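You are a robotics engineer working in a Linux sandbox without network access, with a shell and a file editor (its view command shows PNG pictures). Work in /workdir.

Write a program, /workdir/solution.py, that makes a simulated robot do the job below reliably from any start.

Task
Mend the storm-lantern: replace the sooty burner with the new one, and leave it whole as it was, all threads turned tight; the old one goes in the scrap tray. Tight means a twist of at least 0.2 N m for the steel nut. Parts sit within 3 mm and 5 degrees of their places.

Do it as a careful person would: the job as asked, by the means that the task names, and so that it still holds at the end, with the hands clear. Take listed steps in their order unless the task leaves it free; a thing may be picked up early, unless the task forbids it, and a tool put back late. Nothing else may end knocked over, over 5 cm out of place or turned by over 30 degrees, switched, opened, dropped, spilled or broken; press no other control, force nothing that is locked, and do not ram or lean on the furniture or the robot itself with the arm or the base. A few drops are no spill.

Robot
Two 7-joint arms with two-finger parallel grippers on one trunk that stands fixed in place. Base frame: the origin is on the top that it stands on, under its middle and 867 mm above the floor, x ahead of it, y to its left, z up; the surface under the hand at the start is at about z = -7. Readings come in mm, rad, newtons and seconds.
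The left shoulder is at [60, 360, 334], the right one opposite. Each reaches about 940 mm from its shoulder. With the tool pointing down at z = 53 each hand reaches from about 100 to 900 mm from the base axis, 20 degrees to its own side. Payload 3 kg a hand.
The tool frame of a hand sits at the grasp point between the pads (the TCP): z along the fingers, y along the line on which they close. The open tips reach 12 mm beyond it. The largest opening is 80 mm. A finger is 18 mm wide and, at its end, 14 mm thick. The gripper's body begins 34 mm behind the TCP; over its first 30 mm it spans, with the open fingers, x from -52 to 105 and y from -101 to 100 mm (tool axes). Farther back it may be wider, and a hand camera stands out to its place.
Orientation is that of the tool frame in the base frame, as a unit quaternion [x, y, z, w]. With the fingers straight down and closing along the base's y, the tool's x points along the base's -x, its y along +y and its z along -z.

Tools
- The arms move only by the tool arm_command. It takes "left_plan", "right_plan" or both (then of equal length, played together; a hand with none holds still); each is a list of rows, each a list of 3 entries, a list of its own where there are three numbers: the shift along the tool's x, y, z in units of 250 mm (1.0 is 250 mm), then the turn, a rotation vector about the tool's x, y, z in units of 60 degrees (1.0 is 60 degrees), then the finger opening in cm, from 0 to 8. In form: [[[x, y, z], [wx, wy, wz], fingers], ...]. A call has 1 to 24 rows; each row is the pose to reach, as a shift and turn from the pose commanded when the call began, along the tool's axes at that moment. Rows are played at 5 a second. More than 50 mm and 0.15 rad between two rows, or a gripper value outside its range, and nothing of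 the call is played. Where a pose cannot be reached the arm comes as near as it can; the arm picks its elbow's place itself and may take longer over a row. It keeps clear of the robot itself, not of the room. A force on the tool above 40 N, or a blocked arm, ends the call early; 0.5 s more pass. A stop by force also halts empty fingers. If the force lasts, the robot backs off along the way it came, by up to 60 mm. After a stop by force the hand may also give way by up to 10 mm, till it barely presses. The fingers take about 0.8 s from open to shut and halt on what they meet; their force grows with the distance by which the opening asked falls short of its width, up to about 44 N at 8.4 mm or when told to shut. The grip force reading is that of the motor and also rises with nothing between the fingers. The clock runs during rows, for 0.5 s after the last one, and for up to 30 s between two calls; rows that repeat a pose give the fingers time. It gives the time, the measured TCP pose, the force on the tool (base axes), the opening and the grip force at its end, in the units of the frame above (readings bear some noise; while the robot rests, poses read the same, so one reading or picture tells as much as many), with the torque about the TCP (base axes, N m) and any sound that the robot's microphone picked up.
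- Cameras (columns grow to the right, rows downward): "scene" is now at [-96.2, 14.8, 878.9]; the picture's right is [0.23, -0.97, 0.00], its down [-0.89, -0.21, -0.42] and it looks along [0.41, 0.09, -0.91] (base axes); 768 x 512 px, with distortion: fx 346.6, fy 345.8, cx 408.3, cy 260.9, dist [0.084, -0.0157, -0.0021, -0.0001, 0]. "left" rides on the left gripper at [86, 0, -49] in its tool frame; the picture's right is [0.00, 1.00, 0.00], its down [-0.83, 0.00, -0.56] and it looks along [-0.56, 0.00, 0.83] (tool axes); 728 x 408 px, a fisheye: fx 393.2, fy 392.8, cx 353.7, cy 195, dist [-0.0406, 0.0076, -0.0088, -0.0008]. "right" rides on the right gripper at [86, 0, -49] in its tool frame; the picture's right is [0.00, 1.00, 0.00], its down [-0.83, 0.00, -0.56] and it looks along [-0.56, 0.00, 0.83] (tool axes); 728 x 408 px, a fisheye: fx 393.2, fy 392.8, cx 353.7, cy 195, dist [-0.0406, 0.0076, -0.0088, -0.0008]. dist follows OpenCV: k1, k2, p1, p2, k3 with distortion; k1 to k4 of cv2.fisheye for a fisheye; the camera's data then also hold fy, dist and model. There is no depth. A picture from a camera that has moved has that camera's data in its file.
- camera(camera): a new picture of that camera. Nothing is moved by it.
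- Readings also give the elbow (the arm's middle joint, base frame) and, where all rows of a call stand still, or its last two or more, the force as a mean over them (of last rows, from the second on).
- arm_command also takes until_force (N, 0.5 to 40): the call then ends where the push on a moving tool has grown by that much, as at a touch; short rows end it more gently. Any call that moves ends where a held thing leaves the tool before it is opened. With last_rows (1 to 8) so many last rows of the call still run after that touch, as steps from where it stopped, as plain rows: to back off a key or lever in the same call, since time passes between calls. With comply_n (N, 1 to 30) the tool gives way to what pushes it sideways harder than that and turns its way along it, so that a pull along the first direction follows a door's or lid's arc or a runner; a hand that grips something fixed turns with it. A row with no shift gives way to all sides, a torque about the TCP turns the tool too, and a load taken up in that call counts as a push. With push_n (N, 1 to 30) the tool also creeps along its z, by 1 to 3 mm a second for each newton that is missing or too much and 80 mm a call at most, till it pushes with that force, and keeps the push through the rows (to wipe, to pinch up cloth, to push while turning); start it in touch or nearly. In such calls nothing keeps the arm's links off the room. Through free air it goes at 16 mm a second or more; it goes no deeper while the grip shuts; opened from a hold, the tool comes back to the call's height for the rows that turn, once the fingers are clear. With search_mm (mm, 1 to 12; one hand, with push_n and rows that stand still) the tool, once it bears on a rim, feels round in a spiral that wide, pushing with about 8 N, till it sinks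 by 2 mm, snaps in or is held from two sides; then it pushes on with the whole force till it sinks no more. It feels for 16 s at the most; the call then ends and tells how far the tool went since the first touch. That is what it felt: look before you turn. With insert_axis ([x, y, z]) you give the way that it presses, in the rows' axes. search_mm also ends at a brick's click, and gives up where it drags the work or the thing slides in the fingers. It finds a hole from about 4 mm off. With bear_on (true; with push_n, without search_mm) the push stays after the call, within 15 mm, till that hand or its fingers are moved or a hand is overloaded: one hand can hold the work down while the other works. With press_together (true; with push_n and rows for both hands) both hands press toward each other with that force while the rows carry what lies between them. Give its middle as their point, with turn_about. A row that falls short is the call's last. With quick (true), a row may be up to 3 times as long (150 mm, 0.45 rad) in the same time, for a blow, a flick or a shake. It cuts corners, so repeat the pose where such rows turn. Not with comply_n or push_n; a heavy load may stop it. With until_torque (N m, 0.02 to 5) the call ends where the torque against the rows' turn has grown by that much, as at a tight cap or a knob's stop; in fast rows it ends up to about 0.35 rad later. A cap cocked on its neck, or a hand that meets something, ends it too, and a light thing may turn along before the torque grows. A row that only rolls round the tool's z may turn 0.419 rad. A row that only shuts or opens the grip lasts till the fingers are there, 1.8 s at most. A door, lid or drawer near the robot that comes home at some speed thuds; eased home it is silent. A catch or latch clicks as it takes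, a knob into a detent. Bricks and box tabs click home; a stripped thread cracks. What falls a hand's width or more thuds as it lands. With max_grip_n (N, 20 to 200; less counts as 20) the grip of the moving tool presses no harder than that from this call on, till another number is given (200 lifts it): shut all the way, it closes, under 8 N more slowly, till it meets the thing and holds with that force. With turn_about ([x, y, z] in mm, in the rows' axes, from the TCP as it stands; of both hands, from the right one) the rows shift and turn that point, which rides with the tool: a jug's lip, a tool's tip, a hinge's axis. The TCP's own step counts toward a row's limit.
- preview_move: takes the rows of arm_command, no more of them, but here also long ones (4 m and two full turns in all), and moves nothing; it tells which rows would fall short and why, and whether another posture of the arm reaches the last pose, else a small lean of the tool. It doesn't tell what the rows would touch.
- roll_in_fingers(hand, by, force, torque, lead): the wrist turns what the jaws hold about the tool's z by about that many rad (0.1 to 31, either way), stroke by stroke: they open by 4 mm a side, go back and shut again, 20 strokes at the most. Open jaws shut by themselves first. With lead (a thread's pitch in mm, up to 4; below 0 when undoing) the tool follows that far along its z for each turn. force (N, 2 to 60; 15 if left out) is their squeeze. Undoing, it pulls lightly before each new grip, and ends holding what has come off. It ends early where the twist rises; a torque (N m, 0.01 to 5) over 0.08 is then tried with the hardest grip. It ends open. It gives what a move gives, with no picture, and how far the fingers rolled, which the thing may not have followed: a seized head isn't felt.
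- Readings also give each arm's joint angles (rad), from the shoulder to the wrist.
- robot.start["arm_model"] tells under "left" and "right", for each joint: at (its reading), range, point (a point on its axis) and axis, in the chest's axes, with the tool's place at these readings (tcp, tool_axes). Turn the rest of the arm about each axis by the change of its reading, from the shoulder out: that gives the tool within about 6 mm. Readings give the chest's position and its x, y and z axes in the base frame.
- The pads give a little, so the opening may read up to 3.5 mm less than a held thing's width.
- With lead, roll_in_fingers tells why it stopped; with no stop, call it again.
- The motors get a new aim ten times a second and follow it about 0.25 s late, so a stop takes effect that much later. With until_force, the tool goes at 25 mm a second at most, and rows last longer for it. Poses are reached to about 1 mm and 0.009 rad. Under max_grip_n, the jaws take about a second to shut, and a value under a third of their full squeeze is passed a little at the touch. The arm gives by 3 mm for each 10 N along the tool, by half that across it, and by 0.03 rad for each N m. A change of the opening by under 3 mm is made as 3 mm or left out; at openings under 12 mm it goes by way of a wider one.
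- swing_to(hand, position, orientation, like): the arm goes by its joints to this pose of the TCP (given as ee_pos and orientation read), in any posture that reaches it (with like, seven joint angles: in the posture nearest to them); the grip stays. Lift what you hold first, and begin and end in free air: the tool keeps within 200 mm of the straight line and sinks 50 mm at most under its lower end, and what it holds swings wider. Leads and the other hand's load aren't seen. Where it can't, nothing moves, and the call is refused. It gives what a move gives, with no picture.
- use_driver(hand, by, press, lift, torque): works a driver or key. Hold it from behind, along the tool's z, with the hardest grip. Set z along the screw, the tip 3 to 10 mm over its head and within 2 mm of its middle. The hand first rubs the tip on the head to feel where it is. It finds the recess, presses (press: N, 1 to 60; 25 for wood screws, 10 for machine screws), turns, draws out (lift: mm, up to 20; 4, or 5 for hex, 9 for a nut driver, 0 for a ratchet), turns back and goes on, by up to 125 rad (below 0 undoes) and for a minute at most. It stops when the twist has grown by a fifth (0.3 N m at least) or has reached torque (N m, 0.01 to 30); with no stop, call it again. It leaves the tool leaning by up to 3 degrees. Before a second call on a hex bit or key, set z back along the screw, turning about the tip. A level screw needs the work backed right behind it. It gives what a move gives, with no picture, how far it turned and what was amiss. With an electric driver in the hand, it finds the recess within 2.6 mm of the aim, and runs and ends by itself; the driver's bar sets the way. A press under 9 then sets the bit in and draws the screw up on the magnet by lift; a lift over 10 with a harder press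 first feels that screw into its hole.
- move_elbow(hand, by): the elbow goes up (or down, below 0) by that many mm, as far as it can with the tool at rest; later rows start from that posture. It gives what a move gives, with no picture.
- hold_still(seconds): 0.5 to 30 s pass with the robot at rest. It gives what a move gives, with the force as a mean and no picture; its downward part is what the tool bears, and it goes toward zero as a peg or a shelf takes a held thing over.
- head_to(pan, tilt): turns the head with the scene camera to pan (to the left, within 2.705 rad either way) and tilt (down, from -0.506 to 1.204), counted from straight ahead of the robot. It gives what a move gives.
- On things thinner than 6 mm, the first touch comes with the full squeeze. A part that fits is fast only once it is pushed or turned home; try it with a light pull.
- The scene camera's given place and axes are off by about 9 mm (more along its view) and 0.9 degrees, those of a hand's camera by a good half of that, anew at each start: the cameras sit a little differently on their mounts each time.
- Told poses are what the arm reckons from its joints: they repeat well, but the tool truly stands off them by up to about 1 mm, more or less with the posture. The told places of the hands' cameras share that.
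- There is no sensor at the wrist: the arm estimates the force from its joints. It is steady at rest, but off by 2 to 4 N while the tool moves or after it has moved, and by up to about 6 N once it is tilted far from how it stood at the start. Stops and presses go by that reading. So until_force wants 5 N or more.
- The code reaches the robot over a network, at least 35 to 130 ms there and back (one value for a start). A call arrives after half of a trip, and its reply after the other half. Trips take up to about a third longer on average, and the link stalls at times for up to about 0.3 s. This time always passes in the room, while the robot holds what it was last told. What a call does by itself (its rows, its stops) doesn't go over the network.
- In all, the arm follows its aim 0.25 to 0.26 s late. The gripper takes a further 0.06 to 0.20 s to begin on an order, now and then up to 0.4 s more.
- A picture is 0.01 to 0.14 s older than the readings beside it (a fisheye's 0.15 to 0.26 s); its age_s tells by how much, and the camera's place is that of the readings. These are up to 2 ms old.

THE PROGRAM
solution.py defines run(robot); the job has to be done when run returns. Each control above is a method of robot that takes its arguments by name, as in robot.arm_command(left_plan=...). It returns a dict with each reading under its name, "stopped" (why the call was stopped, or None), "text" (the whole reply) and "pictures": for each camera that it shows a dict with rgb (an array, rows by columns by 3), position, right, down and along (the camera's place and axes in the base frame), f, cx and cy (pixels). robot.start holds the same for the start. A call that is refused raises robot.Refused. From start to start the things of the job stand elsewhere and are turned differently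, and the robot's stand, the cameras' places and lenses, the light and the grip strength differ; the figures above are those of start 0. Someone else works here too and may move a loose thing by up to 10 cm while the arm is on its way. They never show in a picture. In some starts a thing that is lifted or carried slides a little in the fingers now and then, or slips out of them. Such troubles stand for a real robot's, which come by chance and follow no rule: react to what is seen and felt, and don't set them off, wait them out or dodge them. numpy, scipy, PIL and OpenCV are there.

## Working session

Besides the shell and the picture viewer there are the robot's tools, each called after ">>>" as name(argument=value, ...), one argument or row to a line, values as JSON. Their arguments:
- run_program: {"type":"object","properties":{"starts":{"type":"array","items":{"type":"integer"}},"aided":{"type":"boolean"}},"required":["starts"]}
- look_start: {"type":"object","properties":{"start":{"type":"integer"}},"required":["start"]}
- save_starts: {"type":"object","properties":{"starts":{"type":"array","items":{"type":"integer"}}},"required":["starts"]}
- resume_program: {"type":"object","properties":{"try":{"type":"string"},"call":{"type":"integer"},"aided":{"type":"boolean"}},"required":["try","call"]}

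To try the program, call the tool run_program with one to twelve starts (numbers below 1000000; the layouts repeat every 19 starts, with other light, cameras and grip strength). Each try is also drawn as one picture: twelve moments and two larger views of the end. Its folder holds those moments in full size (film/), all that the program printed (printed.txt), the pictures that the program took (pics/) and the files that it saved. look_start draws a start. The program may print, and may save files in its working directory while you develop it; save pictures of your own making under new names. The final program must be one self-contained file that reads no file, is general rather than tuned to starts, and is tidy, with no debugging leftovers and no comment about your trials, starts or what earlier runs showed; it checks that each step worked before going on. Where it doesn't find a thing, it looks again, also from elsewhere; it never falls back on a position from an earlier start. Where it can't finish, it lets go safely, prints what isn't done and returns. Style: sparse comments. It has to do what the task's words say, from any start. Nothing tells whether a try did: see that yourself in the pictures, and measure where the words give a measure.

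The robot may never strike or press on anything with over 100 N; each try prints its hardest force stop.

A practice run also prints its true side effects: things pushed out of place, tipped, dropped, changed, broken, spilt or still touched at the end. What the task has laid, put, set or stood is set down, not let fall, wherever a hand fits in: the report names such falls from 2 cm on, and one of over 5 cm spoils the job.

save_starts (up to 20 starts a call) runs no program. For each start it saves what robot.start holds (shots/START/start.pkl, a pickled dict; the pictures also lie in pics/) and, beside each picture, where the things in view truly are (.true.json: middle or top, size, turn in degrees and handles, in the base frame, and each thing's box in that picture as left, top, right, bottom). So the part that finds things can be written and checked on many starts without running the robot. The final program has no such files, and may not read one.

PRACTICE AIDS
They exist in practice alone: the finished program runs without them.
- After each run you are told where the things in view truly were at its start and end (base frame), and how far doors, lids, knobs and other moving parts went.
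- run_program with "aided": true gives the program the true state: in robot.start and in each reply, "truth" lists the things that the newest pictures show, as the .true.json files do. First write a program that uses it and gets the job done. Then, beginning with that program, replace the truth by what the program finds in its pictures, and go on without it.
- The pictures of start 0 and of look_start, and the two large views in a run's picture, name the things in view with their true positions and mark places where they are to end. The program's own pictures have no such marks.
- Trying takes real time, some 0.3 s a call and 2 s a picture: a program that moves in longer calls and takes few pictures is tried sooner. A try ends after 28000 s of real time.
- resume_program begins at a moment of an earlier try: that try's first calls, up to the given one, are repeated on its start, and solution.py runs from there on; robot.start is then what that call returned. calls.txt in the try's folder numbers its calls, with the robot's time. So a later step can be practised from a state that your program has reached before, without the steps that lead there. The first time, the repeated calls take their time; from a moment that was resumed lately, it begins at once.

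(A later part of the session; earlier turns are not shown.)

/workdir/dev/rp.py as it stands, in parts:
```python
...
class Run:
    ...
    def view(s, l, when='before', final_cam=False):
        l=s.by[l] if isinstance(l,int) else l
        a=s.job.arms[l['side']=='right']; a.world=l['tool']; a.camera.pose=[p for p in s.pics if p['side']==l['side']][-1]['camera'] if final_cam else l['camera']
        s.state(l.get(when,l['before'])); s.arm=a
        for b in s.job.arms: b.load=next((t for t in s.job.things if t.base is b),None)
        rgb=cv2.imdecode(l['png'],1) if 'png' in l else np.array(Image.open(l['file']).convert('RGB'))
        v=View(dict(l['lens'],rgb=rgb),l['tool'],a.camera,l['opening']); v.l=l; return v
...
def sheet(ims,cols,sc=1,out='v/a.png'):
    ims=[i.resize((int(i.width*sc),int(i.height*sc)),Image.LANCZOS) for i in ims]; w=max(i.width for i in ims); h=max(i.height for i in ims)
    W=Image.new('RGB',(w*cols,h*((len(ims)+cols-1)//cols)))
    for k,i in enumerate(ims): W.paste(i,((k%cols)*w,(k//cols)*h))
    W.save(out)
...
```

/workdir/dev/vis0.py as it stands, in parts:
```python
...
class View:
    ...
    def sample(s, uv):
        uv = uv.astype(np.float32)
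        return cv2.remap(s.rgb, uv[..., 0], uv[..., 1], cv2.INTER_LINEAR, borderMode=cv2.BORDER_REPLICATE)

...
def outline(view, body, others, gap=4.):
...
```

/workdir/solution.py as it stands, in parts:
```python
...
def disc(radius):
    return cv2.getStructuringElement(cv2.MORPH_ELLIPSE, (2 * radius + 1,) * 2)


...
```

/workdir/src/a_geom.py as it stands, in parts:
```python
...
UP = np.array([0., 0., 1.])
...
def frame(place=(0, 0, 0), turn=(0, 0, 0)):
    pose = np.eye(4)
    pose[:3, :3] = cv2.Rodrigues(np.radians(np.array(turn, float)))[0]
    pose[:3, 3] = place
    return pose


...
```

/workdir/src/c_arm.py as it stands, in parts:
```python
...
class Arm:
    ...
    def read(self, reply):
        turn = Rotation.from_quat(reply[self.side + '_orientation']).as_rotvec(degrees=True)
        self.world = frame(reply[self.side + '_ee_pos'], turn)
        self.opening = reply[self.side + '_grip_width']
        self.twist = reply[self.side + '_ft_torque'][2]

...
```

```bash
cd /workdir; cat src/d_job.py
```

```text
# ---------------------------------------------------------------- handling

SURE = 0.35  # the share of its outline that a thing has to show
TRIES = 12


class Handler:
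    """Finds things, takes parts and puts them down."""

    def __init__(self, robot, things):
        self.arms, self.things, self.bench = [Arm(robot, 'left'), Arm(robot, 'right')], things, Bench()
        self.active = self.arms[0]

    @property
    def scene(self):
        return [thing for thing in self.things if not thing.lost and not getattr(thing.base, 'lost', False)]

    def others(self, thing):
        return [other for other in self.things if other.base is thing or other in self.scene and other is not thing]

    def obstacles(self, but=None):
        standing = [thing for thing in self.scene if thing is not but and thing.base not in self.arms]
        return np.concatenate([TRUNK] + [carry(thing.world, thing.cloud) for thing in standing])

    def effort(self, arm, pose):
        if pose[2, 2] > -.3 or any(max(apart(pose, other)) < 25 for other in arm.refused):
            return np.inf
        return arm.strain(pose) + .4 * (arm is not self.active)

    def crowding(self, pose, gap, points):
        corners = carry(pose, CORNERS)
        gaps = np.r_[hand_gaps(pose, gap, points), (corners[:, 2] - self.bench.level(corners[:, :2])).min()]
        if gaps.min() < 1.2:
            return np.inf
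        return (4 / gaps).sum() + 5 * np.exp(-hand_gaps(pose, gap, self.bench.clutter).min() / 10)

    def easiest(self, options, gap, points):
        """Of options (extra cost, arm, hand pose), the one of least cost in all, with that cost."""
        best = np.inf, None, None
        rated = [(extra + self.effort(arm, pose), arm, pose) for extra, arm, pose in options]
        for cost, arm, pose in sorted(rated, key=lambda option: option[0]):
            if cost >= best[0]:
                break
            cost += self.crowding(pose, gap, points)
            if cost < best[0]:
                best = cost, arm, pose
        return best

    def reaches(self, arm, pose):
        self.make_way(arm)
        if arm.can_reach(raised(pose, max(300 - pose[2, 3], 0)), backed(pose, 40), pose):
            return True
        arm.refused.append(pose)
        return False

    def choose(self, options, gap, points):
        while True:
            _, arm, pose = self.easiest(options, gap, points)
            if arm is None or self.reaches(arm, pose):
                return arm, pose

    def make_way(self, arm):
        self.active = arm
        for other in self.arms:
            if other is not arm and not other.parked:
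                self.fly(other, other.rest)
                other.tuck(True)
        if arm.parked:
            arm.tuck(False)

    def travel(self, arm, goal):
        self.make_way(arm)
        self.fly(arm, goal)

    def fly(self, arm, goal):
        """Go up, across and down, no higher than the things on the way demand."""
        points, blocks = np.r_[self.obstacles(), self.bench.clutter], arm.blocks()
        blind = len(self.scene) < len(self.things)
        z = max(arm.aim[2, 3], goal[2, 3], blind * (240 + (arm.load.height if arm.load else 0)))
        while True:
            up, over = (raised(pose, z - pose[2, 3]) for pose in (arm.aim, goal))
            gaps = (hand_gaps(pose, arm.gap, points, blocks).min() for pose in arm.path(up, over, step=20))
            if z > 380 or max(apart(up, over)) < 4 or all(gap > 14 for gap in gaps):
                break
            z += 20
        for pose in (up, over, goal):
            if max(apart(arm.aim, pose)) > 2:
                arm.move(pose, step=30 if arm.load else 45)

    def survey(self, shift=0):
        views = []
        for arm in sorted(self.arms, key=lambda arm: arm is not self.active):
            for y in () if arm.load else (160, 480):
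                self.travel(arm, hand_pose((344 + 50 * abs(shift), y * arm.sign + 70 * shift, 390), 25 * shift, 30))
                views.append(arm.snap())
        return views

    def inspect(self, thing):
        """Take a close look at where the thing is thought to be; tell whether it was seen."""
        target = thing.centre * (1, 1, 0) + UP * carry(thing.world, thing.cloud)[:, 2].max()
        options = [(0, arm, backed(hand_pose(target, yaw, pitch), distance)) for arm in self.arms if not arm.load
                   for yaw in range(0, 360, 20) for pitch in (0, 25, 50) for distance in (100, 230)]
        options = [(norm(pose[:3, 3] - target) / 30, arm, pose) for _, arm, pose in options]
        arm, pose = self.choose(options, 80, self.obstacles(thing))
        if arm is None:
            return False
        self.travel(arm, pose)
        return find([arm.snap()], thing, self.others(thing), self.bench) > SURE

    def locate(self, thing, views=None):
        """Look for a thing where it was last, then all over the table."""
        dismissed = []
        for shift in (0, 1, -1):
            for _ in range(3):
                if thing.pose is not None:
                    thing.lost = not self.inspect(thing)
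                    if not thing.lost:
                        return
                    dismissed.append(thing.centre)
                views = views or self.survey(shift)
                if not find(views, thing, self.others(thing), self.bench, dismissed):
                    thing.pose = None
            views, dismissed = None, []
        raise Failure(f'the {thing.name} was not found')

    def watch(self, arm, thing):
        """Bring a thing, what it stands on and what the hand holds up to date with a new picture."""
        views, scene, root = [arm.snap()], self.scene, thing.base if isinstance(thing.base, Thing) else thing
        if arm.load:
            fit(views, {arm.load: (4, .1, 4, .3, 6, .3)}, scene, COARSE)
        if thing is arm.load:
            return views
        before = root.pose
        fit(views, {root: root.spread(3, .5 if root.top > 150 else 2)}, scene, COARSE)
        if match(views, root, scene) < SURE:
            root.lost = find(views, root, self.others(root), self.bench) < SURE
            raise Setback(f'the {root.name} is not where it was')
        if thing is not root:
            fit(views, {thing: thing.spread(1, .3)}, scene)
        if max(apart(before, root.pose)) > 8:
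            raise Setback(f'the {root.name} has moved')
        return views

    def grasps(self, part, pose):
        """For each arm and way of holding the part at that pose: the least cost and the hand's pose."""
        points, found = np.r_[self.obstacles(part), carry(pose, part.cloud)], {}
        floor = carry(pose, part.cloud)[:, 2].min()
        if not part.round:
            ways = [(0,), (180,)]
        elif abs(pose[2, 2]) > .95:
            ways = [range(0, 360, 6)]
        else:
            ways = [bearing(pose[2]) + np.array([0, 180])]
        for (way, spins), bend in product(enumerate(ways), range(-180, 180, 10)):
            hands = [pose @ hand_pose(UP * (part.waist if bend else part.height), spin, bend) for spin in spins]
            hands = [raised(hand, max(floor + 2 - carry(hand, CORNERS[:8])[:, 2].min(), 0)) for hand in hands]
            for arm in self.arms:
                cost, _, hand = self.easiest([(0, arm, hand) for hand in hands], part.gap, points)
                if hand is not None:
                    found[arm, bend, way] = cost, hand
        return found

    def rests(self, part, grasp):
        """The tilts at which a part can be set down from that grasp, the most upright first."""
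        hands = {s * tilt: part.resting(s * tilt, 0) @ grasp for tilt in part.tilts for s in (1, -1)}
        return [tilt for tilt, hand in hands.items() if hand[2, 2] < -.3 and carry(hand, CORNERS)[:, 2].min() > 1.2]

    def take(self, part, goal=None):
        """Pick the part up so that it can be put at the goal, or else set down more handily."""
        onward = None if goal is None else self.grasps(part, goal)
        while True:
            options = []
            for key, (cost, hand) in self.grasps(part, part.world).items():
                if onward is not None and key in onward:
                    options.append((cost + onward[key][0], key[0], hand))
                for tilt in self.rests(part, hand_pose(UP * part.waist, 0, key[1]))[:1]:
                    options.append((cost + 20 + abs(tilt), key[0], hand))
            if not options:
                raise Failure(f'no hand can get at the {part.name}')
            _, arm, hand = min(options, key=lambda option: option[0])
            if self.reaches(arm, hand):
                break
        self.close_in(arm, part, hand)
        arm.grip(part)
        self.lift(arm, part)

    def close_in(self, arm, part, hand):
        """Bring the open fingers round the part."""
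        grasp = inv(part.world) @ hand
        arm.gap = part.gap
        self.travel(arm, backed(hand, 36))
        self.watch(arm, part)
        arm.settle(backed(part.world @ grasp, 22))
        arm.creep(part.world @ grasp)

    def lift(self, arm, part):
        arm.hold(part)
        arm.move(raised(arm.aim, part.depth + 4), step=4)

    def spare_options(self, arm, part, tilt, takers):
        """Ways to set the part down on free wood, near where it is and in reach of one of the takers."""
        spots = GRID[::5, ::5].reshape(-1, 2)
        spots = np.c_[spots, self.bench.level(spots)]
        space = np.min([norm((spots - other.centre)[:, :2], axis=1) - other.radius - part.radius
                        for other in self.others(part)], axis=0)
        room = self.bench.room[::5, ::5].ravel()
        costs = (norm((spots - part.centre)[:, :2], axis=1) / 100 + np.maximum(spots[:, 0] - 420, 0) / 20
                 + np.maximum(25 + .7 * part.top - space, 0) / 20 + np.maximum(part.radius + 20 - room, 0) / 40)
        costs[(spots[:, 0] < 200 + np.abs(spots[:, 1]) / 4) | (space < 10) | (room < part.width / 2 + 10)] = np.inf
        for k in np.flatnonzero(np.isfinite(costs)):
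            strains = {a: a.strain(hand_pose(spots[k] + UP * part.height, bearing(spots[k] - a.shoulder))) for a in self.arms}
            costs[k] += min(strains[arm], 2) + min(strains[taker] for taker in takers)
        for k, yaw in product(costs.argsort()[:150], range(0, 360, 30)):
            pose = frame(spots[k]) @ part.resting(tilt, yaw)
            tight = max(10 - self.bench.room_at(carry(pose, part.cloud)), 0)
            yield costs[k] + tight / 3 + apart(pose, part.world)[1] / 400, arm, pose @ inv(part.pose)

    def set_aside(self, part, takers=None):
        arm = part.base
        for tilt in self.rests(part, inv(part.pose)):
            _, hand = self.choose(list(self.spare_options(arm, part, tilt, takers or [arm])), part.gap, self.obstacles())
            if hand is not None:
                return self.set_down(part, hand, None)
        raise Failure(f'there is no room for the {part.name}')

    def set_down(self, part, hand, home):
        """Lower the part till it bears on the table or the tray."""
        arm, place = part.base, inv(world_of(home)) @ hand @ part.pose
        self.travel(arm, raised(hand, 70))
        self.watch(arm, home or part)
        hand = world_of(home) @ place @ inv(part.pose)
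        arm.move(raised(hand, 14), step=20)
        if not arm.move(raised(hand, -16), step=2, until_force=7):
            raise Setback(f'nothing took the weight of the {part.name}')
        self.release(arm, None)

    def release(self, arm, home):
        part = arm.load
        arm.let_go(home)
        arm.move(backed(arm.aim, 36), step=15)
        self.watch(arm, part)


# ---------------------------------------------------------------- the job

THREAD = 6  # turns of 1 mm between a nut's seat and the start of its thread


class Repair(Handler):
    def __init__(self, robot):
        self.lantern, self.tray = Thing('lantern', TANK, 160), Thing('scrap tray', TRAY)
        self.nuts = [Part('nut', NUT, (x, 0, 165.5 + THREAD), 14, 15.5, 15.5, 26, 36, tilts=(0, 90, 180)) for x in POSTS]
        self.hood = Part('hood', HOOD, (0, 0, 151.5), 26, 16.5, 16.5, 65, 80)
        self.chimney = Part('chimney', CHIMNEY, (0, 0, 49), 9, 101, 95, 55, 80, squeeze=20, tilts=(0, 90))
        self.sooty, self.new = (Part(name, burner(*paints), (0, 0, 39), 10, 32, 20, 33, 48, tilts=(0, 51, 90, 121))
                                for name, paints in (('sooty burner', ('soot', None)), ('new burner', ('brass', 'white'))))
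        fitted = [*self.nuts, self.hood, self.chimney, self.sooty]
        for part in fitted:
            part.pose, part.base, part.lost = raised(part.seat, -THREAD * (part in self.nuts)), self.lantern, False
        super().__init__(robot, [self.lantern, self.tray, self.new, *fitted])

    def steps(self):
        yield 'find the lantern, the tray and the new burner', self.get_bearings
        for nut in self.nuts:
            yield 'undo a nut', partial(self.unscrew, nut)
            yield 'set that nut aside', partial(self.remove, nut)
        for part in (self.hood, self.chimney):
            yield f'take the {part.name} off', partial(self.remove, part)
        yield 'put the sooty burner in the scrap tray', self.scrap
        for part in (self.new, self.chimney, self.hood):
            yield f'fit the {part.name}', partial(self.install, part)
        for nut in self.nuts:
            yield 'put a nut on', partial(self.install, nut)
            yield 'run that nut down', partial(self.run_down, nut)
        for nut in self.nuts[::-1]:
            yield 'tighten a nut', partial(self.tighten, nut)

    def attempt(self, step):
        """Repeat a step till it tells that it is done."""
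        for _ in range(TRIES):
            try:
                for thing in self.things:
                    if thing.lost and thing.pose is not None:
                        self.locate(thing)
                if step():
                    return
            except (Setback, self.active.robot.Refused) as trouble:
                print(f'Trying again: {trouble}')
                self.active.recover()
        raise Failure('it went wrong too often')

    def get_bearings(self):
        views = self.survey()
        self.locate(self.lantern, views)
        for arm in sorted(self.arms, key=lambda arm: arm is not self.active):
            self.calibrate(arm)
        for thing in (self.new, self.tray):
            self.locate(thing, views)
        self.bench.chart(views, self.scene, self.lantern, self.tray)
        return True

    def calibrate(self, arm):
        """Find how the camera sits on the hand, from looks at the lantern from all round."""
        views, target = [], self.lantern.centre
        middle = bearing(target - arm.shoulder) - 45 * arm.sign
        for turn, pitch in ((0, 25), (-60, 0), (-120, 0), (60, 0), (120, 0)):
            options = [(abs(slant - pitch) / 5 + abs(out) / 60 + rise / 50, arm,
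                        backed(hand_pose(target + out * unit((target - arm.shoulder) * (1, 1, 0)), middle + turn, slant), 90 + rise))
                       for slant in (0, 25) for out in (0, 50, -50, 100) for rise in (0, 50)]
            _, _, pose = self.easiest(options, 80, self.obstacles())
            if pose is not None and self.reaches(arm, pose):
                self.travel(arm, pose)
                views.append(arm.snap())
        fit(views, {self.lantern: (9, 9, 9, .01, .01, 9), arm.camera: (4, 4, 4, .6, .6, .6)}, self.scene, (18, 14) + COARSE)
        if len(views) < 3 or match(views, self.lantern, self.scene) < SURE:
            raise Setback('the looks at the lantern do not agree')

    def remove(self, part):
        if part.base is self.lantern:
            self.take(part)
        if part.base is not None:
            self.set_aside(part)
        return True

    def scrap(self):
        part, floor = self.sooty, raised(self.tray.world, 4)
        if part.base is None and (np.abs(carry(inv(floor), part.centre)[:2]) < (48, 38)).all():
            return True
        if part.base not in self.arms:
            self.take(part, floor)
        arm = part.base
        options = [(abs(tilt), arm, floor @ part.resting(tilt, yaw) @ inv(part.pose))
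                   for tilt in self.rests(part, inv(part.pose)) for yaw in range(0, 360, 15)]
        _, hand = self.choose(options, part.gap, self.obstacles())
        if hand is None:
            self.set_aside(part, [key[0] for key in self.grasps(part, floor)])
        else:
            self.set_down(part, hand, self.tray)

    def install(self, part):
        if part.base is self.lantern:
            return True
        if part.base is None:
            self.take(part, self.lantern.world @ part.seat)
        arm, seat = part.base, self.lantern.world @ part.seat
        options = [(0, arm, turned(seat, spin) @ inv(part.pose)) for spin in range(0, 360, 4 if part.round else 360)]
        _, hand = self.choose(options, part.gap, self.obstacles())
        if hand is None:
            self.set_aside(part, [key[0] for key in self.grasps(part, seat)])
        else:
            self.insert(part, inv(self.lantern.world) @ hand @ part.pose)

    def insert(self, part, place):
        arm = part.base
        for height in (part.depth + 45, part.depth + 10):
            self.travel(arm, raised(self.lantern.world @ place @ inv(part.pose), height))
            self.watch(arm, self.lantern)
        for offset in ((0, 0), (1.1, 0), (-1.1, 0), (0, 1.1), (0, -1.1), (2.2, 0), (-2.2, 0)):
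            hand = self.lantern.world @ place @ frame((*offset, 0)) @ inv(part.pose)
            arm.settle(raised(hand, part.depth + 2))
            arm.move(raised(hand, -1), step=2, until_force=7)
            if arm.world[2, 3] - hand[2, 3] < 2.5:
                return self.release(arm, self.lantern)
            arm.move(raised(hand, part.depth + 8), step=5)
        raise Setback(f'the {part.name} did not go into its place')

    def stroke(self, nut):
        """The longest turn that one grip can give the nut: its angle, the arm, and its clockwise end."""
        points, options = self.obstacles(nut), []
        for pitch, arm in product((0, 20, -15, 30), self.arms):
            if pitch and any(option[0] > 170 for option in options):
                break
            middle = bearing(nut.centre - arm.shoulder) - 45 * arm.sign
            poses = [hand_pose(nut.centre, middle + 4 * k, pitch) for k in range(-37, 38)]
            free = [self.effort(arm, pose) + self.effort(arm, backed(pose, 36)) < np.inf
                    and hand_gaps(pose, nut.width, points).min() > 1 for pose in poses]
            for _, run in groupby(range(len(poses)), free.__getitem__):
                ends = [k for k in run if free[k] and hand_gaps(poses[k], nut.gap, points).min() > 1.2]
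                if ends:
                    options.append((4 * (ends[-1] - ends[0]), arm, poses[ends[0]]))
        if not any(option[0] > 30 for option in options):
            raise Failure('no hand can turn the nut')
        return max(options, key=lambda option: option[0] * (1.4 if option[1] is self.active else 1))

    def grip_nut(self, nut, sense, squeeze):
        """Grip the nut afresh for a turn in that sense; give the arm and the angle that it has room for."""
        angle, arm, hand = self.stroke(nut)
        self.close_in(arm, nut, turned(hand, angle * (sense < 0)))
        arm.grip(nut, squeeze)
        return arm, angle

    def leave_nut(self, arm, nut, back):
        arm.fingers(nut.gap)
        arm.move(backed(arm.aim, 36), step=20)
        arm.revolve(back)

    def unscrew(self, nut):
        while nut.base is self.lantern:
            arm, angle = self.grip_nut(nut, 1, 200 if nut.turns == THREAD else 30)
            arm.revolve(angle, angle / 360)
            nut.turns -= angle / 360
            nut.pose = raised(nut.seat, -nut.turns)
            if nut.turns > -.2:
                self.leave_nut(arm, nut, -angle)
            else:
                self.lift(arm, nut)
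        return True

    def run_down(self, nut):
        nut.turns = max(nut.turns, 0)
        while nut.turns < THREAD + 1:
            arm, angle = self.grip_nut(nut, -1, 20)
            if nut.turns < 1.5:
                arm.move(raised(arm.aim, -.6))
            arm.revolve(-angle, -angle / 360)
            nut.turns += angle / 360
            nut.pose = raised(nut.seat, -min(nut.turns, THREAD))
            self.leave_nut(arm, nut, angle)
        return True

    def tighten(self, nut):
        arm, angle = self.grip_nut(nut, -1, 200)
        for _ in range(9):
            arm.revolve(-10, turn=4)
        self.leave_nut(arm, nut, 0)
        self.watch(arm, nut)
        return True


def run(robot):
    job = Repair(robot)
    for nut in job.nuts:
        nut.turns = THREAD
    steps = list(job.steps())
    try:
        while steps:
            job.attempt(steps[0][1])
            steps.pop(0)
    except Failure as trouble:
        print(f'Stopped: {trouble}. Not done: ' + '; '.join(name for name, _ in steps))
    job.fly(job.active, job.active.rest)
```

```bash
cd /workdir; cat dev/hook.py; cat dev/rp.py; cat pl.sh build.sh; cat dev/mock.py; cat dev/t2.py; ls runs dev
```

```text
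# ======== dev hook
import pickle, time, traceback
np.set_printoptions(precision=1, suppress=True, linewidth=220)
LOG, STATE = [], dict(truth=[], clock=0, t0=time.time())
NAMES = {'lantern': ('red lantern tank', 92.7), 'hood': ('red lantern hood', 21.5), 'nut': ('steel nut', 7.5), 'chimney': ('glass chimney', 55), 'sooty burner': ('sooty burner', 23), 'new burner': ('new burner', 23), 'scrap tray': ('scrap tray', 11)}
def err(t):
    n, h = NAMES[t.name]
    if t.pose is None: return t.name + ' None'
    c = carry(t.world, UP * h)
    ts = sorted([x for x in STATE['truth'] if x['name'] == n and 'centre' in x], key=lambda x: norm(c - x['centre']))
    if not ts: return '%s at %s y%.1f t%.0f' % (t.name, c, bearing(t.world[:3, 0]), t.tilt)
    x = ts[0]
    return '%s %s err %s' % (t.name, np.array(x['centre'], int), c - x['centre']) + ('' if t.round else ' yaw %d e%.1f' % (x['yaw'], wrap(bearing(t.world[:3, 0]) - x['yaw'], 180))) + (' tilt %.0f/%d' % (t.tilt, x.get('tilt', 0)) if t.tilt > .6 or x.get('tilt') else '')
def say(*a): print('%6.1f' % STATE['clock'], *a)
class Spy:
    def __init__(s, r): s.r, s.start, s.Refused, s.n = r, r.start, r.Refused, 0
    def __getattr__(s, name):
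        def call(**k):
            s.n += 1
            rep = getattr(s.r, name)(**k)
            if rep.get('truth'): STATE['truth'] = rep['truth']
            STATE['clock'] = rep.get('clock', STATE['clock']); STATE['n'] = s.n
            if name == 'arm_command':
                side = 'left' if 'left_plan' in k else 'right'
                LOG.append(dict(kind='call', n=s.n, side=side, args=k, rep={a: b for a, b in rep.items() if a != 'pictures'}))
                extra = [l for l in rep['text'].split('\n') if not l.startswith(('clock', 'left_', 'right_', 'chest', 'head ', 'left joints', 'right joints'))]
                if extra or rep['stopped']: say('   #%d' % s.n, side, np.array(rep[side + '_ee_pos']), 'f', rep[side + '_wrist_force'], [e[:110] for e in extra])
            if name == 'swing_to': say('   swing', k['hand'], rep[k['hand'] + '_joint angles'], rep[k['hand'] + '_ee_pos'], rep['stopped'] or '')
            if name == 'preview_move' and 'fall short' in rep['text']: say('   preview', rep['text'][:200].replace('\n', ' '))
            return rep
        return call
def wrap_method(cls, name, after):
    old = getattr(cls, name)
    def new(self, *a, **k):
        out = None
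        try:
            out = old(self, *a, **k)
            return out
        finally:
            try: after(self, out, *a, **k)
            except Exception: traceback.print_exc()
    setattr(cls, name, new)
def state():
    j = STATE['job']
    return [(t.name, t.pose, getattr(t.base, 'name', getattr(t.base, 'side', None)), t.lost) for t in j.things]
def on_snap(arm, v):
    STATE['view'] = v
    LOG.append(dict(kind='pic', n=STATE['n'], side=arm.side, lens={k: x for k, x in v.lens.items() if k != 'rgb'}, tool=v.tool, camera=arm.camera.pose, opening=arm.opening, truth=STATE['truth'], before=state()))
def on_watch(j, out, arm, t, *a, **k):
    v = [STATE['view']]; [l for l in LOG if l['kind'] == 'pic'][-1]['after'] = state()
    ts = list(dict.fromkeys([x for x in (t.base, t, arm.load) if isinstance(x, Thing)]))
    say('  watch #%d' % STATE['n'], arm.side[0], ' | '.join('%s s%.2f' % (err(x), match(v, x, [x] + j.others(x))) + (' rel %s' % carry(x.pose, UP * x.height) if x.base else '') for x in ts))
wrap_method(Arm, 'snap', on_snap)
wrap_method(Handler, 'watch', on_watch)
wrap_method(Handler, '__init__', lambda j, o, *a: STATE.update(job=j))
wrap_method(Handler, 'inspect', lambda j, o, t, *a: say(' inspect #%d' % STATE['n'], o, err(t), 's%.2f' % match([STATE['view']], t, [t] + j.others(t))))
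wrap_method(Repair, 'calibrate', lambda j, o, arm: say(' calibrated', arm.side, arm.camera.pose[:3, 3], rotvec(arm.camera.pose), err(j.lantern)))
wrap_method(Repair, 'attempt', lambda j, o, step: say('DONE #%d' % STATE['n'], getattr(step, 'func', step).__name__, [a.name for a in getattr(step, 'args', [])], 'real %.0f' % (time.time() - STATE['t0'])))
wrap_method(Bench, 'chart', lambda b, o, *a: LOG.append(dict(kind='bench', **vars(b))))
def on_grip(arm, o, part, *a):
    rep = [l for l in LOG if l['kind'] == 'call'][-1]['rep']
    say('  grip #%d' % STATE['n'], arm.side[0], arm.world[:3, 3], 'off', (arm.world - arm.aim)[:3, 3], 'yaw %.0f lean %.0f' % (arm.polar(arm.world)[5], norm(arm.polar(arm.world)[3:5])), 'w', arm.opening, 'gf', rep[arm.side + '_finger_force'], 'f', np.array(rep[arm.side + '_wrist_force']), 'elb %.0f' % rep[arm.side + '_elbow'][2], err(part))
wrap_method(Arm, 'grip', on_grip)
wrap_method(Arm, 'revolve', lambda arm, o, angle, *a, **k: arm.opening < 28 and say('  turn', angle, 'w', arm.opening, 'tz', arm.twist, [(x['centre'][2], x['yaw'], x['tilt']) for x in STATE['truth'] if x['name'] in ('steel nut', 'red lantern tank')]))
plain_run = run
def run(robot):
    try:
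        plain_run(Spy(robot))
    except Exception:
        print(traceback.format_exc())
    finally:
        pickle.dump(LOG, open('log.pkl', 'wb'))
        print(' ' * 1500)
import pickle, glob, sys, time
exec(''.join(open('src/'+f).read() for f in ('a_geom.py','b_vision.py','c_arm.py','d_job.py')))
from PIL import Image, ImageDraw
np.set_printoptions(precision=1, suppress=True, linewidth=200)
class Run:
    def __init__(s, name):
        s.log=pickle.load(open(f'runs/{name}/log.pkl','rb')); s.pics=[l for l in s.log if l['kind']=='pic']
        fs=sorted([f for f in glob.glob(f'runs/{name}/pics/*.png') if '/000_' not in f],key=lambda f:int(f.split('/')[-1].split('_')[0]))
        for l,f in zip(s.pics,fs): l['file']=f
        if len(fs)!=len(s.pics): print('pics',len(fs),len(s.pics))
        class R: start=pickle.load(open('shots/1/start.pkl','rb'))
        s.job=Repair(R); s.by={l['n']:l for l in s.pics}
        for l in s.log:
            if l['kind']=='bench': vars(s.job.bench).update(l)
    def state(s, st):
        j=s.job
        for t,(n,p,b,lost) in zip(j.things,st):
            t.pose,t.lost=p,lost; t.base={None:None,'lantern':j.lantern,'left':j.arms[0],'right':j.arms[1]}[b]
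    def view(s, l, when='before', final_cam=False):
        l=s.by[l] if isinstance(l,int) else l
        a=s.job.arms[l['side']=='right']; a.world=l['tool']; a.camera.pose=[p for p in s.pics if p['side']==l['side']][-1]['camera'] if final_cam else l['camera']
        s.state(l.get(when,l['before'])); s.arm=a
        for b in s.job.arms: b.load=next((t for t in s.job.things if t.base is b),None)
        rgb=cv2.imdecode(l['png'],1) if 'png' in l else np.array(Image.open(l['file']).convert('RGB'))
        v=View(dict(l['lens'],rgb=rgb),l['tool'],a.camera,l['opening']); v.l=l; return v
    def draw(s, v, things=None, rot=True):
        im=v.lens['rgb'].copy()
        for t in things if things is not None else s.job.scene:
            _,uv,nm,pt=outline(v,t,s.job.scene); _,w=nearest_edges(v,uv,nm,pt,1.5)
            for p,x in zip(uv,w): cv2.circle(im,tuple(np.round(p).astype(int)),1,(int(255*(1-x)),int(255*x),0),-1)
        return Image.fromarray(im).rotate(180*rot)
def sheet(ims,cols,sc=1,out='v/a.png'):
    ims=[i.resize((int(i.width*sc),int(i.height*sc)),Image.LANCZOS) for i in ims]; w=max(i.width for i in ims); h=max(i.height for i in ims)
    W=Image.new('RGB',(w*cols,h*((len(ims)+cols-1)//cols)))
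    for k,i in enumerate(ims): W.paste(i,((k%cols)*w,(k//cols)*h))
    W.save(out)
def bench_pic(r):
    V=[r.view(l,final_cam=True) for l in r.pics[:4]]; j=r.job
    r.state(next(l for l in r.pics if 'after' in l)['after']); B=Bench(); B.chart(V,j.scene,j.lantern,j.tray); r.B=B
    im=np.nan_to_num(np.dstack([top_view(V,[v.rgb[...,c] for v in V],B.table) for c in range(3)])); im2=im*.6; im2[...,1]+=(B.room>0)*90
    for p in B.clutter[::-1]:
        i,k=((p[:2]-GRID[0,0])/CELL).astype(int); im2[i:i+2,k:k+2]=(45+p[2],0,200)
    return Image.fromarray(np.hstack([im[::-1,::-1],im2[::-1,::-1]]).clip(0,255).astype(np.uint8))
#!/bin/sh
grep -v '^ *$' runs/$1/printed.txt | sed "s/'hardest press[^']*',* *//; s/'stops so far[^']*',* *//; s/'stopped in row [0-9]* ([a-z]* hand): the force on the tool changed by.*/TOUCH/; s/stopped in row//" | grep -v '\[\]$' | sed 's/  */ /g; s/\[ /[/g; s/ \]/]/g' | cut -c1-${2:-210}
#!/bin/sh
cd /workdir; cat src/a_geom.py src/b_vision.py src/c_arm.py src/d_job.py "$@" > solution.py; python -m py_compile solution.py
import pickle, sys, json, glob, time
exec(''.join(open('src/'+f).read() for f in ('a_geom.py','b_vision.py','c_arm.py','d_job.py')))
np.set_printoptions(precision=0, suppress=True, linewidth=200)
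class Mock:
    class Refused(Exception): pass
    def __init__(s, n):
        s.start=pickle.load(open(f'shots/{n}/start.pkl','rb')); s.rep=dict(s.start); s.t=0; s.calls=0; s.pics=0
        s.T={}
        for f in glob.glob(f'shots/{n}/pics/*.true.json'):
            d=json.load(open(f)); d=d if isinstance(d,list) else d.get('things',d)
            for t in d: s.T[t['name']]=t
    def arm_command(s, left_plan=None, right_plan=None, until_force=None, **k):
        side='left' if left_plan else 'right'; rows=left_plan or right_plan; s.calls+=1; s.t+=.6+.2*len(rows)
        P=frame(s.rep[side+'_ee_pos'],Rotation.from_quat(s.rep[side+'_orientation']).as_rotvec(degrees=True)); Q=P
        for r in rows:
            N=P@frame(np.array(r[0])*250,np.array(r[1])*60); d,a=apart(Q,N); rv=rotvec(inv(Q)@N)
            assert d<=50 and (a<8.59 or a<24 and norm(rv[:2])<.05),(d,a,rv); Q=N
        if until_force==7 and abs(P[2,3]-Q[2,3]-30)<.1: Q=raised(Q,16)
        s.rep[side+'_ee_pos']=Q[:3,3]; s.rep[side+'_orientation']=Rotation.from_matrix(Q[:3,:3]).as_quat()
        g=round(rows[-1][2]*10); s.rep[side+'_grip_width']=g+14 if g in (12,51,41,19) else g
        s.rep['stopped']='as much as was asked' if until_force==7 else None; s.rep['text']=''
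        s.rep[side+'_ft_torque']=[0,0,.4*(g==12)]
        return s.rep
    def preview_move(s, **k): assert len(list(k.values())[0])<=24; return dict(text='')
    def camera(s, camera): s.pics+=1; return s.start
    def hold_still(s, **k): return s.rep
    def swing_to(s, **k): return s.rep
    def move_elbow(s, **k): return s.rep
def fit(*a,**k): pass
def match(*a,**k): return 1
def find(views, thing, *a, **k):
    if thing.pose is None:
        if thing.name=='scrap tray': t=M.T['scrap']; thing.pose=frame(np.array(t.get('top',t.get('centre')))-UP*4,UP*t['yaw'])
        else:
            t,h=(M.T['red lantern tank'],92.7) if thing.name=='lantern' else (M.T['new burner'],23)
            thing.pose=frame(t['centre'],UP*t['yaw'])@frame(turn=(0,t['tilt'],0))@frame(-UP*h)
    return 1
def chart(s, views, scene, lantern, tray):
    s.top=lantern.world[2,3]; s.table=s.top-9; s.board=frame(lantern.world[:3,3]); bare=(np.abs(s.overhang(GRID))>CELL)&~ON_ROBOT&(GRID[...,0]<500)
    s.room=CELL*cv2.distanceTransform(bare.astype(np.uint8),cv2.DIST_L2,5)
Bench.chart=chart
og,ol=Arm.grip,Arm.let_go
def tell(a,w,p):
    pitch=np.degrees(np.arcsin(a.aim[2,0])); m='%s%s:%s%s p%.0f'%(a.side[0],w,p.name[:4],a.aim[:2,3],pitch)+(' t%.0f'%p.tilt if p.tilt>3 else '')
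    if out and out[-1][0]==m: out[-1][1]+=1
    else: out.append([m,1])
Arm.grip=lambda a,p,*x:(tell(a,'+',p),og(a,p,*x))[1]; Arm.let_go=lambda a,h:(tell(a,'-',a.load),ol(a,h))[1]
for n in map(int,sys.argv[1:]):
    M=Mock(n); out=[]; t0=time.time()
    try: run(M)
    finally: print(n,'cpu %.0f robot %.0f calls %d pics %d'%(time.time()-t0,M.t,M.calls,M.pics),' '.join(m.replace(' p0','').replace(' p-0','').replace('.','')+('x%d'%c if c>1 else '') for m,c in out))
exec(open('dev/rp.py').read())
R=[Run('014_start%d'%s) for s in (1,5,11)]
sheet([bench_pic(r) for r in R],1,2)
r=R[0]; ims=[r.draw(r.view(n),[r.job.chimney]) for n in (295,300)]; r=R[1]; ims+=[r.draw(r.view(n,'after'),[r.job.chimney]) for n in (362,375)]
sheet(ims,2,1,'v/b.png')
dev:
col.py
col2.py
dbg.py
dims.pkl
dims.py
e1.py
e2.py
e3.py
e4.py
e5.py
e6.py
e7.py
fitdims.py
hook.py
lib0.py
lib1.py
mock.py
rp.py
t1.py
t2.py
vis0.py

runs:
002_start1
003_start1
004_start1
005_start1
007_start1
007_start14
008_start11
008_start16
008_start4
008_start8
008_start9
009_start1
009_start13
009_start3
009_start5
010_start1
010_start13
010_start5
011_start1
012_start4
013_start4
014_start1
014_start11
014_start5
```

```bash
cd /workdir; for s in 1 5 11; do echo == $s; ./pl.sh 014_start$s 190 | grep -i 'chimney' | head -16; done; ./pl.sh 014_start5 170 | grep -A60 'DONE.*install.*nut' | grep -E 'turn|DONE' | head -24
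```

```text
== 1
 482.7 watch #284 l lantern [249 -28 99] err [0.5 0.1 0.] yaw -101 e0.6 s0.59 | chimney [249 -28 110] err [0.2 -0.1 0.5] s0.61 rel [-0.2 0.3 150.1]
 490.3 grip #289 l [249.1 -27.2 156.4] off [-0.1 0.9 -0.1] yaw -143 lean 0 w 55.7 gf 19.2 f [-3. -0.7 1.2] elb 652 chimney [248 -27 110] err [1.2 -1.1 0.5]
 499.7 watch #295 l chimney [399 -299 121] err [0.6 -0.2 0.7] tilt 1/0 s0.28 rel [0.1 -0.3 -0.7]
 506.2 watch #300 l chimney [399 -299 52] err [96.3 -209.4 -2.6] s0.47
Trying again: the chimney is not where it was
 506.2 DONE #300 remove ['chimney'] real 778
 597.0 watch #352 r chimney [399 -299 52] err [26.2 -351.7 0.5] s0.57
Trying again: the chimney is not where it was
 660.6 DONE #382 install ['chimney'] real 983
Stopped: it went wrong too often. Not done: fit the chimney; fit the hood; put a nut on; run that nut down; put a nut on; run that nut down; tighten a nut; tighten a nut
== 5
 497.5 watch #285 r lantern [258 31 100] err [0.3 -0.3 -0.8] yaw -113 e-0.1 s0.59 | chimney [258 31 111] err [0.2 -0. -0.4] s0.66 rel [0.2 0.2 150.1]
 505.0 grip #290 r [258.4 31. 156.5] off [0.2 0. -0.1] yaw 109 lean 0 w 55.8 gf 17.4 f [2.8 0.6 0.7] elb 639 chimney [259 31 111] err [-0.8 -0. -0.4]
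 513.2 watch #296 r chimney [300 220 132] err [0.3 -0.2 -1.1] tilt 1/0 s0.38 rel [1.1 -0.2 0.4]
 519.9 watch #301 r chimney [300 221 62] err [-0.1 -0.4 -0.3] s0.54
 519.9 DONE #301 remove ['chimney'] real 754
 637.5 watch #362 r chimney [300 221 62] err [-0.9 2.5 -2.4] s0.41
 644.8 grip #367 r [299.5 223.6 106.1] off [0.3 0.1 0.5] yaw 132 lean 0 w 55.0 gf 16.8 f [1.9 0.7 2.] elb 520 chimney [301 222 62] err [-1.9 1.5 -2.4]
 652.9 watch #373 r lantern [258 31 100] err [1. 0. -1.6] yaw -113 e-1.0 s0.57 | chimney [258 29 166] err [0.7 2.6 -4.2] tilt 1/0 s0.51 rel [-1.6 -0.2 2.2]
 654.4 watch #375 r lantern [258 31 100] err [0.1 -0.2 -1.6] yaw -113 e-0.3 s0.56 | chimney [259 28 133] err [0.1 2.7 -5.1] tilt 0/1 s0.55 rel [-1. -0.2 3.1]
 661.9 watch #381 r lantern [258 31 100] err [0.6 -0. -1.1] yaw -113 e-0.3 s0.57 | chimney [258 31 111] err [0.8 2.3 -1.5] s0.42 rel [2.1 0.7 149.3]
 661.9 DONE #381 install ['chimney'] real 928
== 11
Stopped: it went wrong too often. Not done: set that nut aside; undo a nut; set that nut aside; take the hood off; take the chimney off; put the sooty burner in the scrap tray; fit the new b
 727.2 DONE #431 install ['nut'] real 1011
 743.5 turn -260 w 25.8 tz 0.15 [(100.0, -113.0, 0), (185.0, 160.0, 0), (5.0, -7.0, 0)]
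 760.1 turn -252 w 26.2 tz 0.02 [(100.0, -113.0, 0), (184.0, -93.0, 0), (5.0, -7.0, 0)]
 777.2 turn -248 w 25.8 tz 0.05 [(100.0, -113.0, 0), (184.0, 22.0, 0), (5.0, -7.0, 0)]
 792.8 turn -248 w 26.2 tz 0.04 [(100.0, -113.0, 0), (183.0, 135.0, 0), (5.0, -7.0, 0)]
 808.6 turn -248 w 26.6 tz -0.01 [(100.0, -113.0, 0), (182.0, -114.0, 0), (5.0, -7.0, 0)]
 825.1 turn -248 w 25.9 tz 0.11 [(100.0, -114.0, 0), (182.0, -4.0, 0), (5.0, -7.0, 0)]
 841.3 turn -252 w 25.8 tz 0.09 [(100.0, -113.0, 0), (181.0, 108.0, 0), (5.0, -7.0, 0)]
 856.9 turn -252 w 26.6 tz 0.01 [(100.0, -114.0, 0), (180.0, -143.0, 0), (5.0, -7.0, 0)]
 873.6 turn -252 w 25.9 tz -0.12 [(100.0, -114.0, 0), (180.0, 47.0, 0), (5.0, -7.0, 0)]
 887.7 turn -252 w 25.9 tz 0.03 [(100.0, -115.0, 0), (180.0, 46.0, 0), (5.0, -7.0, 0)]
 903.7 turn -252 w 26.2 tz -0.04 [(100.0, -115.0, 0), (180.0, 42.0, 0), (5.0, -7.0, 0)]
 909.0 DONE #543 run_down ['nut'] real 1300
 992.9 DONE #597 install ['nut'] real 1479
1009.7 turn -252 w 26.1 tz -0.01 [(100.0, -116.0, 0), (180.0, 42.0, 0), (185.0, 55.0, 0)]
1026.1 turn -252 w 26.4 tz 0.08 [(100.0, -116.0, 0), (180.0, 41.0, 0), (184.0, 163.0, 0)]
1042.7 turn -252 w 26.6 tz 0.01 [(100.0, -116.0, 0), (180.0, 41.0, 0), (184.0, -89.0, 0)]
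1058.1 turn -252 w 25.9 tz 0.12 [(100.0, -116.0, 0), (180.0, 41.0, 0), (183.0, 18.0, 0)]
1072.5 turn -252 w 26.6 tz 0.07 [(100.0, -116.0, 0), (180.0, 41.0, 0), (182.0, 127.0, 0)]
1087.0 turn -252 w 26.2 tz 0.15 [(100.0, -116.0, 0), (180.0, 41.0, 0), (181.0, -126.0, 0)]
1100.9 turn -252 w 26.2 tz 0.05 [(100.0, -115.0, 0), (180.0, 42.0, 0), (181.0, -18.0, 0)]
1115.0 turn -252 w 26.6 tz 0.11 [(100.0, -115.0, 0), (180.0, 42.0, 0), (180.0, 90.0, 0)]
1130.4 turn -252 w 26.2 tz 0.17 [(100.0, -116.0, 0), (180.0, 41.0, 0), (180.0, -65.0, 0)]
1146.0 turn -252 w 26.2 tz -0.03 [(100.0, -117.0, 0), (180.0, 40.0, 0), (180.0, -66.0, 0)]
```

```bash
cd /workdir; cat > dev/t3.py <<'E'
exec(open('dev/rp.py').read())
import matplotlib; matplotlib.use('Agg'); import matplotlib.pyplot as plt
E
python -c "import matplotlib" 2>&1; cat > dev/t3.py <<'E'
exec(open('dev/rp.py').read())
np.set_printoptions(precision=0, suppress=True, linewidth=200)
ims=[]
for s,ns in ((1,(295,300,352)),(5,(296,301,362))):
    r=Run('014_start%d'%s); c=r.job.chimney
    for n in ns:
        v=r.view(n); t=[x for x in v.l['truth'] if x['name']=='glass chimney'][0]
        c.base=None; c.lost=False; c.pose=frame(np.array(t['centre'])-UP*55)
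        _,uv,nm,pt=outline(v,c,r.job.scene)
        if len(uv)<10: continue
        st=np.arange(-8,13,2.)
        L=np.log(v.rgb+8); prof=sample(L,uv[:,None]-nm[:,None]*st[:,None]); prof-=prof[:,:2].mean(1,keepdims=True)
        print(s,n,len(uv)); print((np.median(prof,0)*100).T)
        hue=L@(1,-.0,-1); hue=cv2.GaussianBlur(hue,(0,0),1.2); m=np.median(hue)
        ims.append(Image.fromarray(np.clip(128+(hue-m)*500,0,255).astype(np.uint8)).convert('RGB').rotate(180).crop((180,0,560,408)))
        hue=L@(1.03,-1.27,.33); hue=cv2.GaussianBlur(hue,(0,0),1.2); m=np.median(hue)
        ims.append(Image.fromarray(np.clip(128+(hue-m)*1500,0,255).astype(np.uint8)).convert('RGB').rotate(180).crop((180,0,560,408)))
sheet(ims,4,1)
E
python dev/t3.py
```

```text
Traceback (most recent call last):
  File "<string>", line 1, in <module>
    import matplotlib
ModuleNotFoundError: No module named 'matplotlib'
1 295 86
[[ -0.   0.  -0.  -3. -10. -16. -17. -23. -28. -31. -30.]
 [ -0.   0.  -0.  -3. -10. -17. -17. -24. -29. -30. -29.]
 [ -0.   0.   0.  -2.  -8. -14. -14. -22. -28. -27. -27.]]
1 300 120
[[ -0.   0.   0.  -2. -10. -13. -14. -19. -22. -25. -26.]
 [ -0.   0.   0.  -2. -11. -13. -14. -19. -23. -25. -26.]
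 [ -0.   0.   1.  -1. -12. -13. -14. -17. -23. -25. -26.]]
1 352 40
[[-1.  1.  2.  4.  5.  9. 10. 13. 13. 15. 16.]
 [-1.  1.  2.  4.  6.  8. 11. 13. 14. 16. 16.]
 [-1.  1.  2.  5.  7. 10. 12. 15. 16. 17. 21.]]
5 296 88
[[  0.  -0.  -0.  -2.  -9. -11. -10. -13. -20. -23. -26.]
 [  0.  -0.   0.  -1.  -7.  -8.  -7.  -9. -16. -20. -22.]
 [  0.  -0.   1.   0.  -5.  -5.  -2.  -5. -11. -12. -15.]]
5 301 120
[[ -0.   0.   0.  -2.  -9. -11. -10. -17. -21. -22. -22.]
 [ -0.   0.   0.  -2.  -6.  -6.  -7. -11. -15. -16. -16.]
 [ -0.   0.   1.  -1.  -3.  -2.  -1.  -3.  -8.  -8.  -8.]]
5 362 120
[[  0.  -0.  -0.  -2.  -8.  -8.  -9. -15. -19. -20. -20.]
 [  0.  -0.   0.  -1.  -6.  -5.  -4. -10. -13. -12. -12.]
 [  0.  -0.   1.  -0.  -4.  -0.  -1.  -4.  -5.  -7.  -4.]]
```

```bash
cd /workdir; cat > dev/t4.py <<'E'
exec(open('dev/rp.py').read())
def local(v):
    log = np.log(cv2.GaussianBlur(v.rgb, (0, 0), 1) + 8)
    tones = np.dstack([log[..., 0] - log[..., 1], log[..., 1] - log[..., 2], log.mean(2)])
    woody = (np.abs(tones[..., :2] - (.24, .36)) < (.15, .22)).all(2)
    tones -= np.median(tones[woody], axis=0)
    small=tones[::8,::8]; base=np.zeros_like(small)
    for _ in range(4):
        w=np.exp(-.5*(((small-base)/(.04,.08,.25))**2).sum(2))[...,None].astype(np.float32)*np.ones(3,np.float32)
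        base=cv2.GaussianBlur(w*small,(0,0),8)/(cv2.GaussianBlur(w,(0,0),8)+1e-3)
    return tones-cv2.resize(base,tones.shape[1::-1])
ims=[]
for s,ns in ((1,(300,0,1)),(5,(362,0,1))):
    r=Run('014_start%d'%s); c=r.job.chimney
    for n in ns:
        v=r.view(n if n>10 else r.pics[n]); T=local(v)
        ims.append(Image.fromarray(v.lens['rgb']).rotate(180))
        ims.append(Image.fromarray(np.clip(128+T[...,2]*300,0,255).astype(np.uint8)).convert('RGB').rotate(180))
sheet(ims,4,.6)
E
python dev/t4.py
```

```text
(no output)
```

View /workdir/v/a.png

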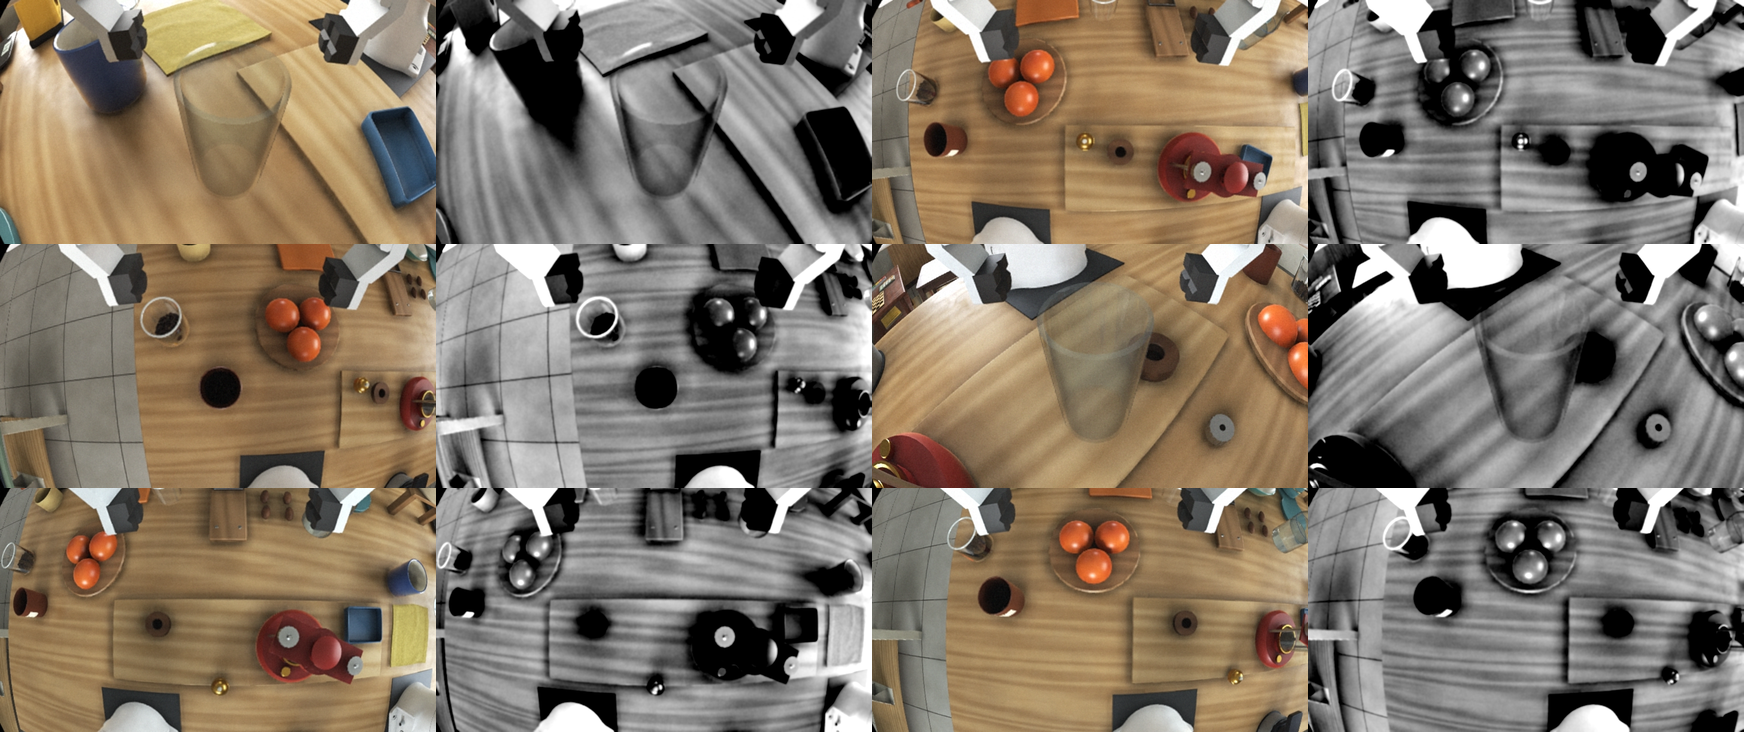

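```bash
cd /workdir; cat > dev/t4.py <<'E'
exec(open('dev/rp.py').read())
np.set_printoptions(precision=3, suppress=True, linewidth=200)
ims=[]
for s,ns in ((1,(300,295,0)),(5,(362,301,0))):
    r=Run('014_start%d'%s); c=r.job.chimney
    for n in ns:
        v=r.view(n if n>10 else r.pics[n]); T=v.tones(); T=np.nan_to_num(T,nan=1)
        S=cv2.GaussianBlur(T,(0,0),2); D=S-cv2.GaussianBlur(T,(0,0),8)
        ok=cv2.erode((np.abs(S)<(.08,.15,.6)).all(2).astype(np.uint8),disc(20))>0
        C=np.cov(D[ok].T); print(s,n,C[2]/C[2,2],np.sqrt(C[2,2]))
        g=C[2]/C[2,2]; h=(S[...,0]-g[0]*S[...,2])+(S[...,1]-g[1]*S[...,2])
        ims.append(Image.fromarray(np.clip(128+(S@(1,-.3,.09))*1500,0,255).astype(np.uint8)).convert('RGB').rotate(180))
        ims.append(Image.fromarray(np.clip(128+h*700,0,255).astype(np.uint8)).convert('RGB').rotate(180))
sheet(ims,4,.6)
E
python dev/t4.py
```

```text
1 300 [-0.18  -0.153  1.   ] 0.030193223554343042
1 295 [-0.173 -0.126  1.   ] 0.03418239041193138
1 0 [-0.201 -0.126  1.   ] 0.037326706332949634
5 362 [-0.106 -0.048  1.   ] 0.03829511751211551
5 301 [-0.114 -0.062  1.   ] 0.037123483854695036
5 0 [-0.128 -0.071  1.   ] 0.04726465931530894
```

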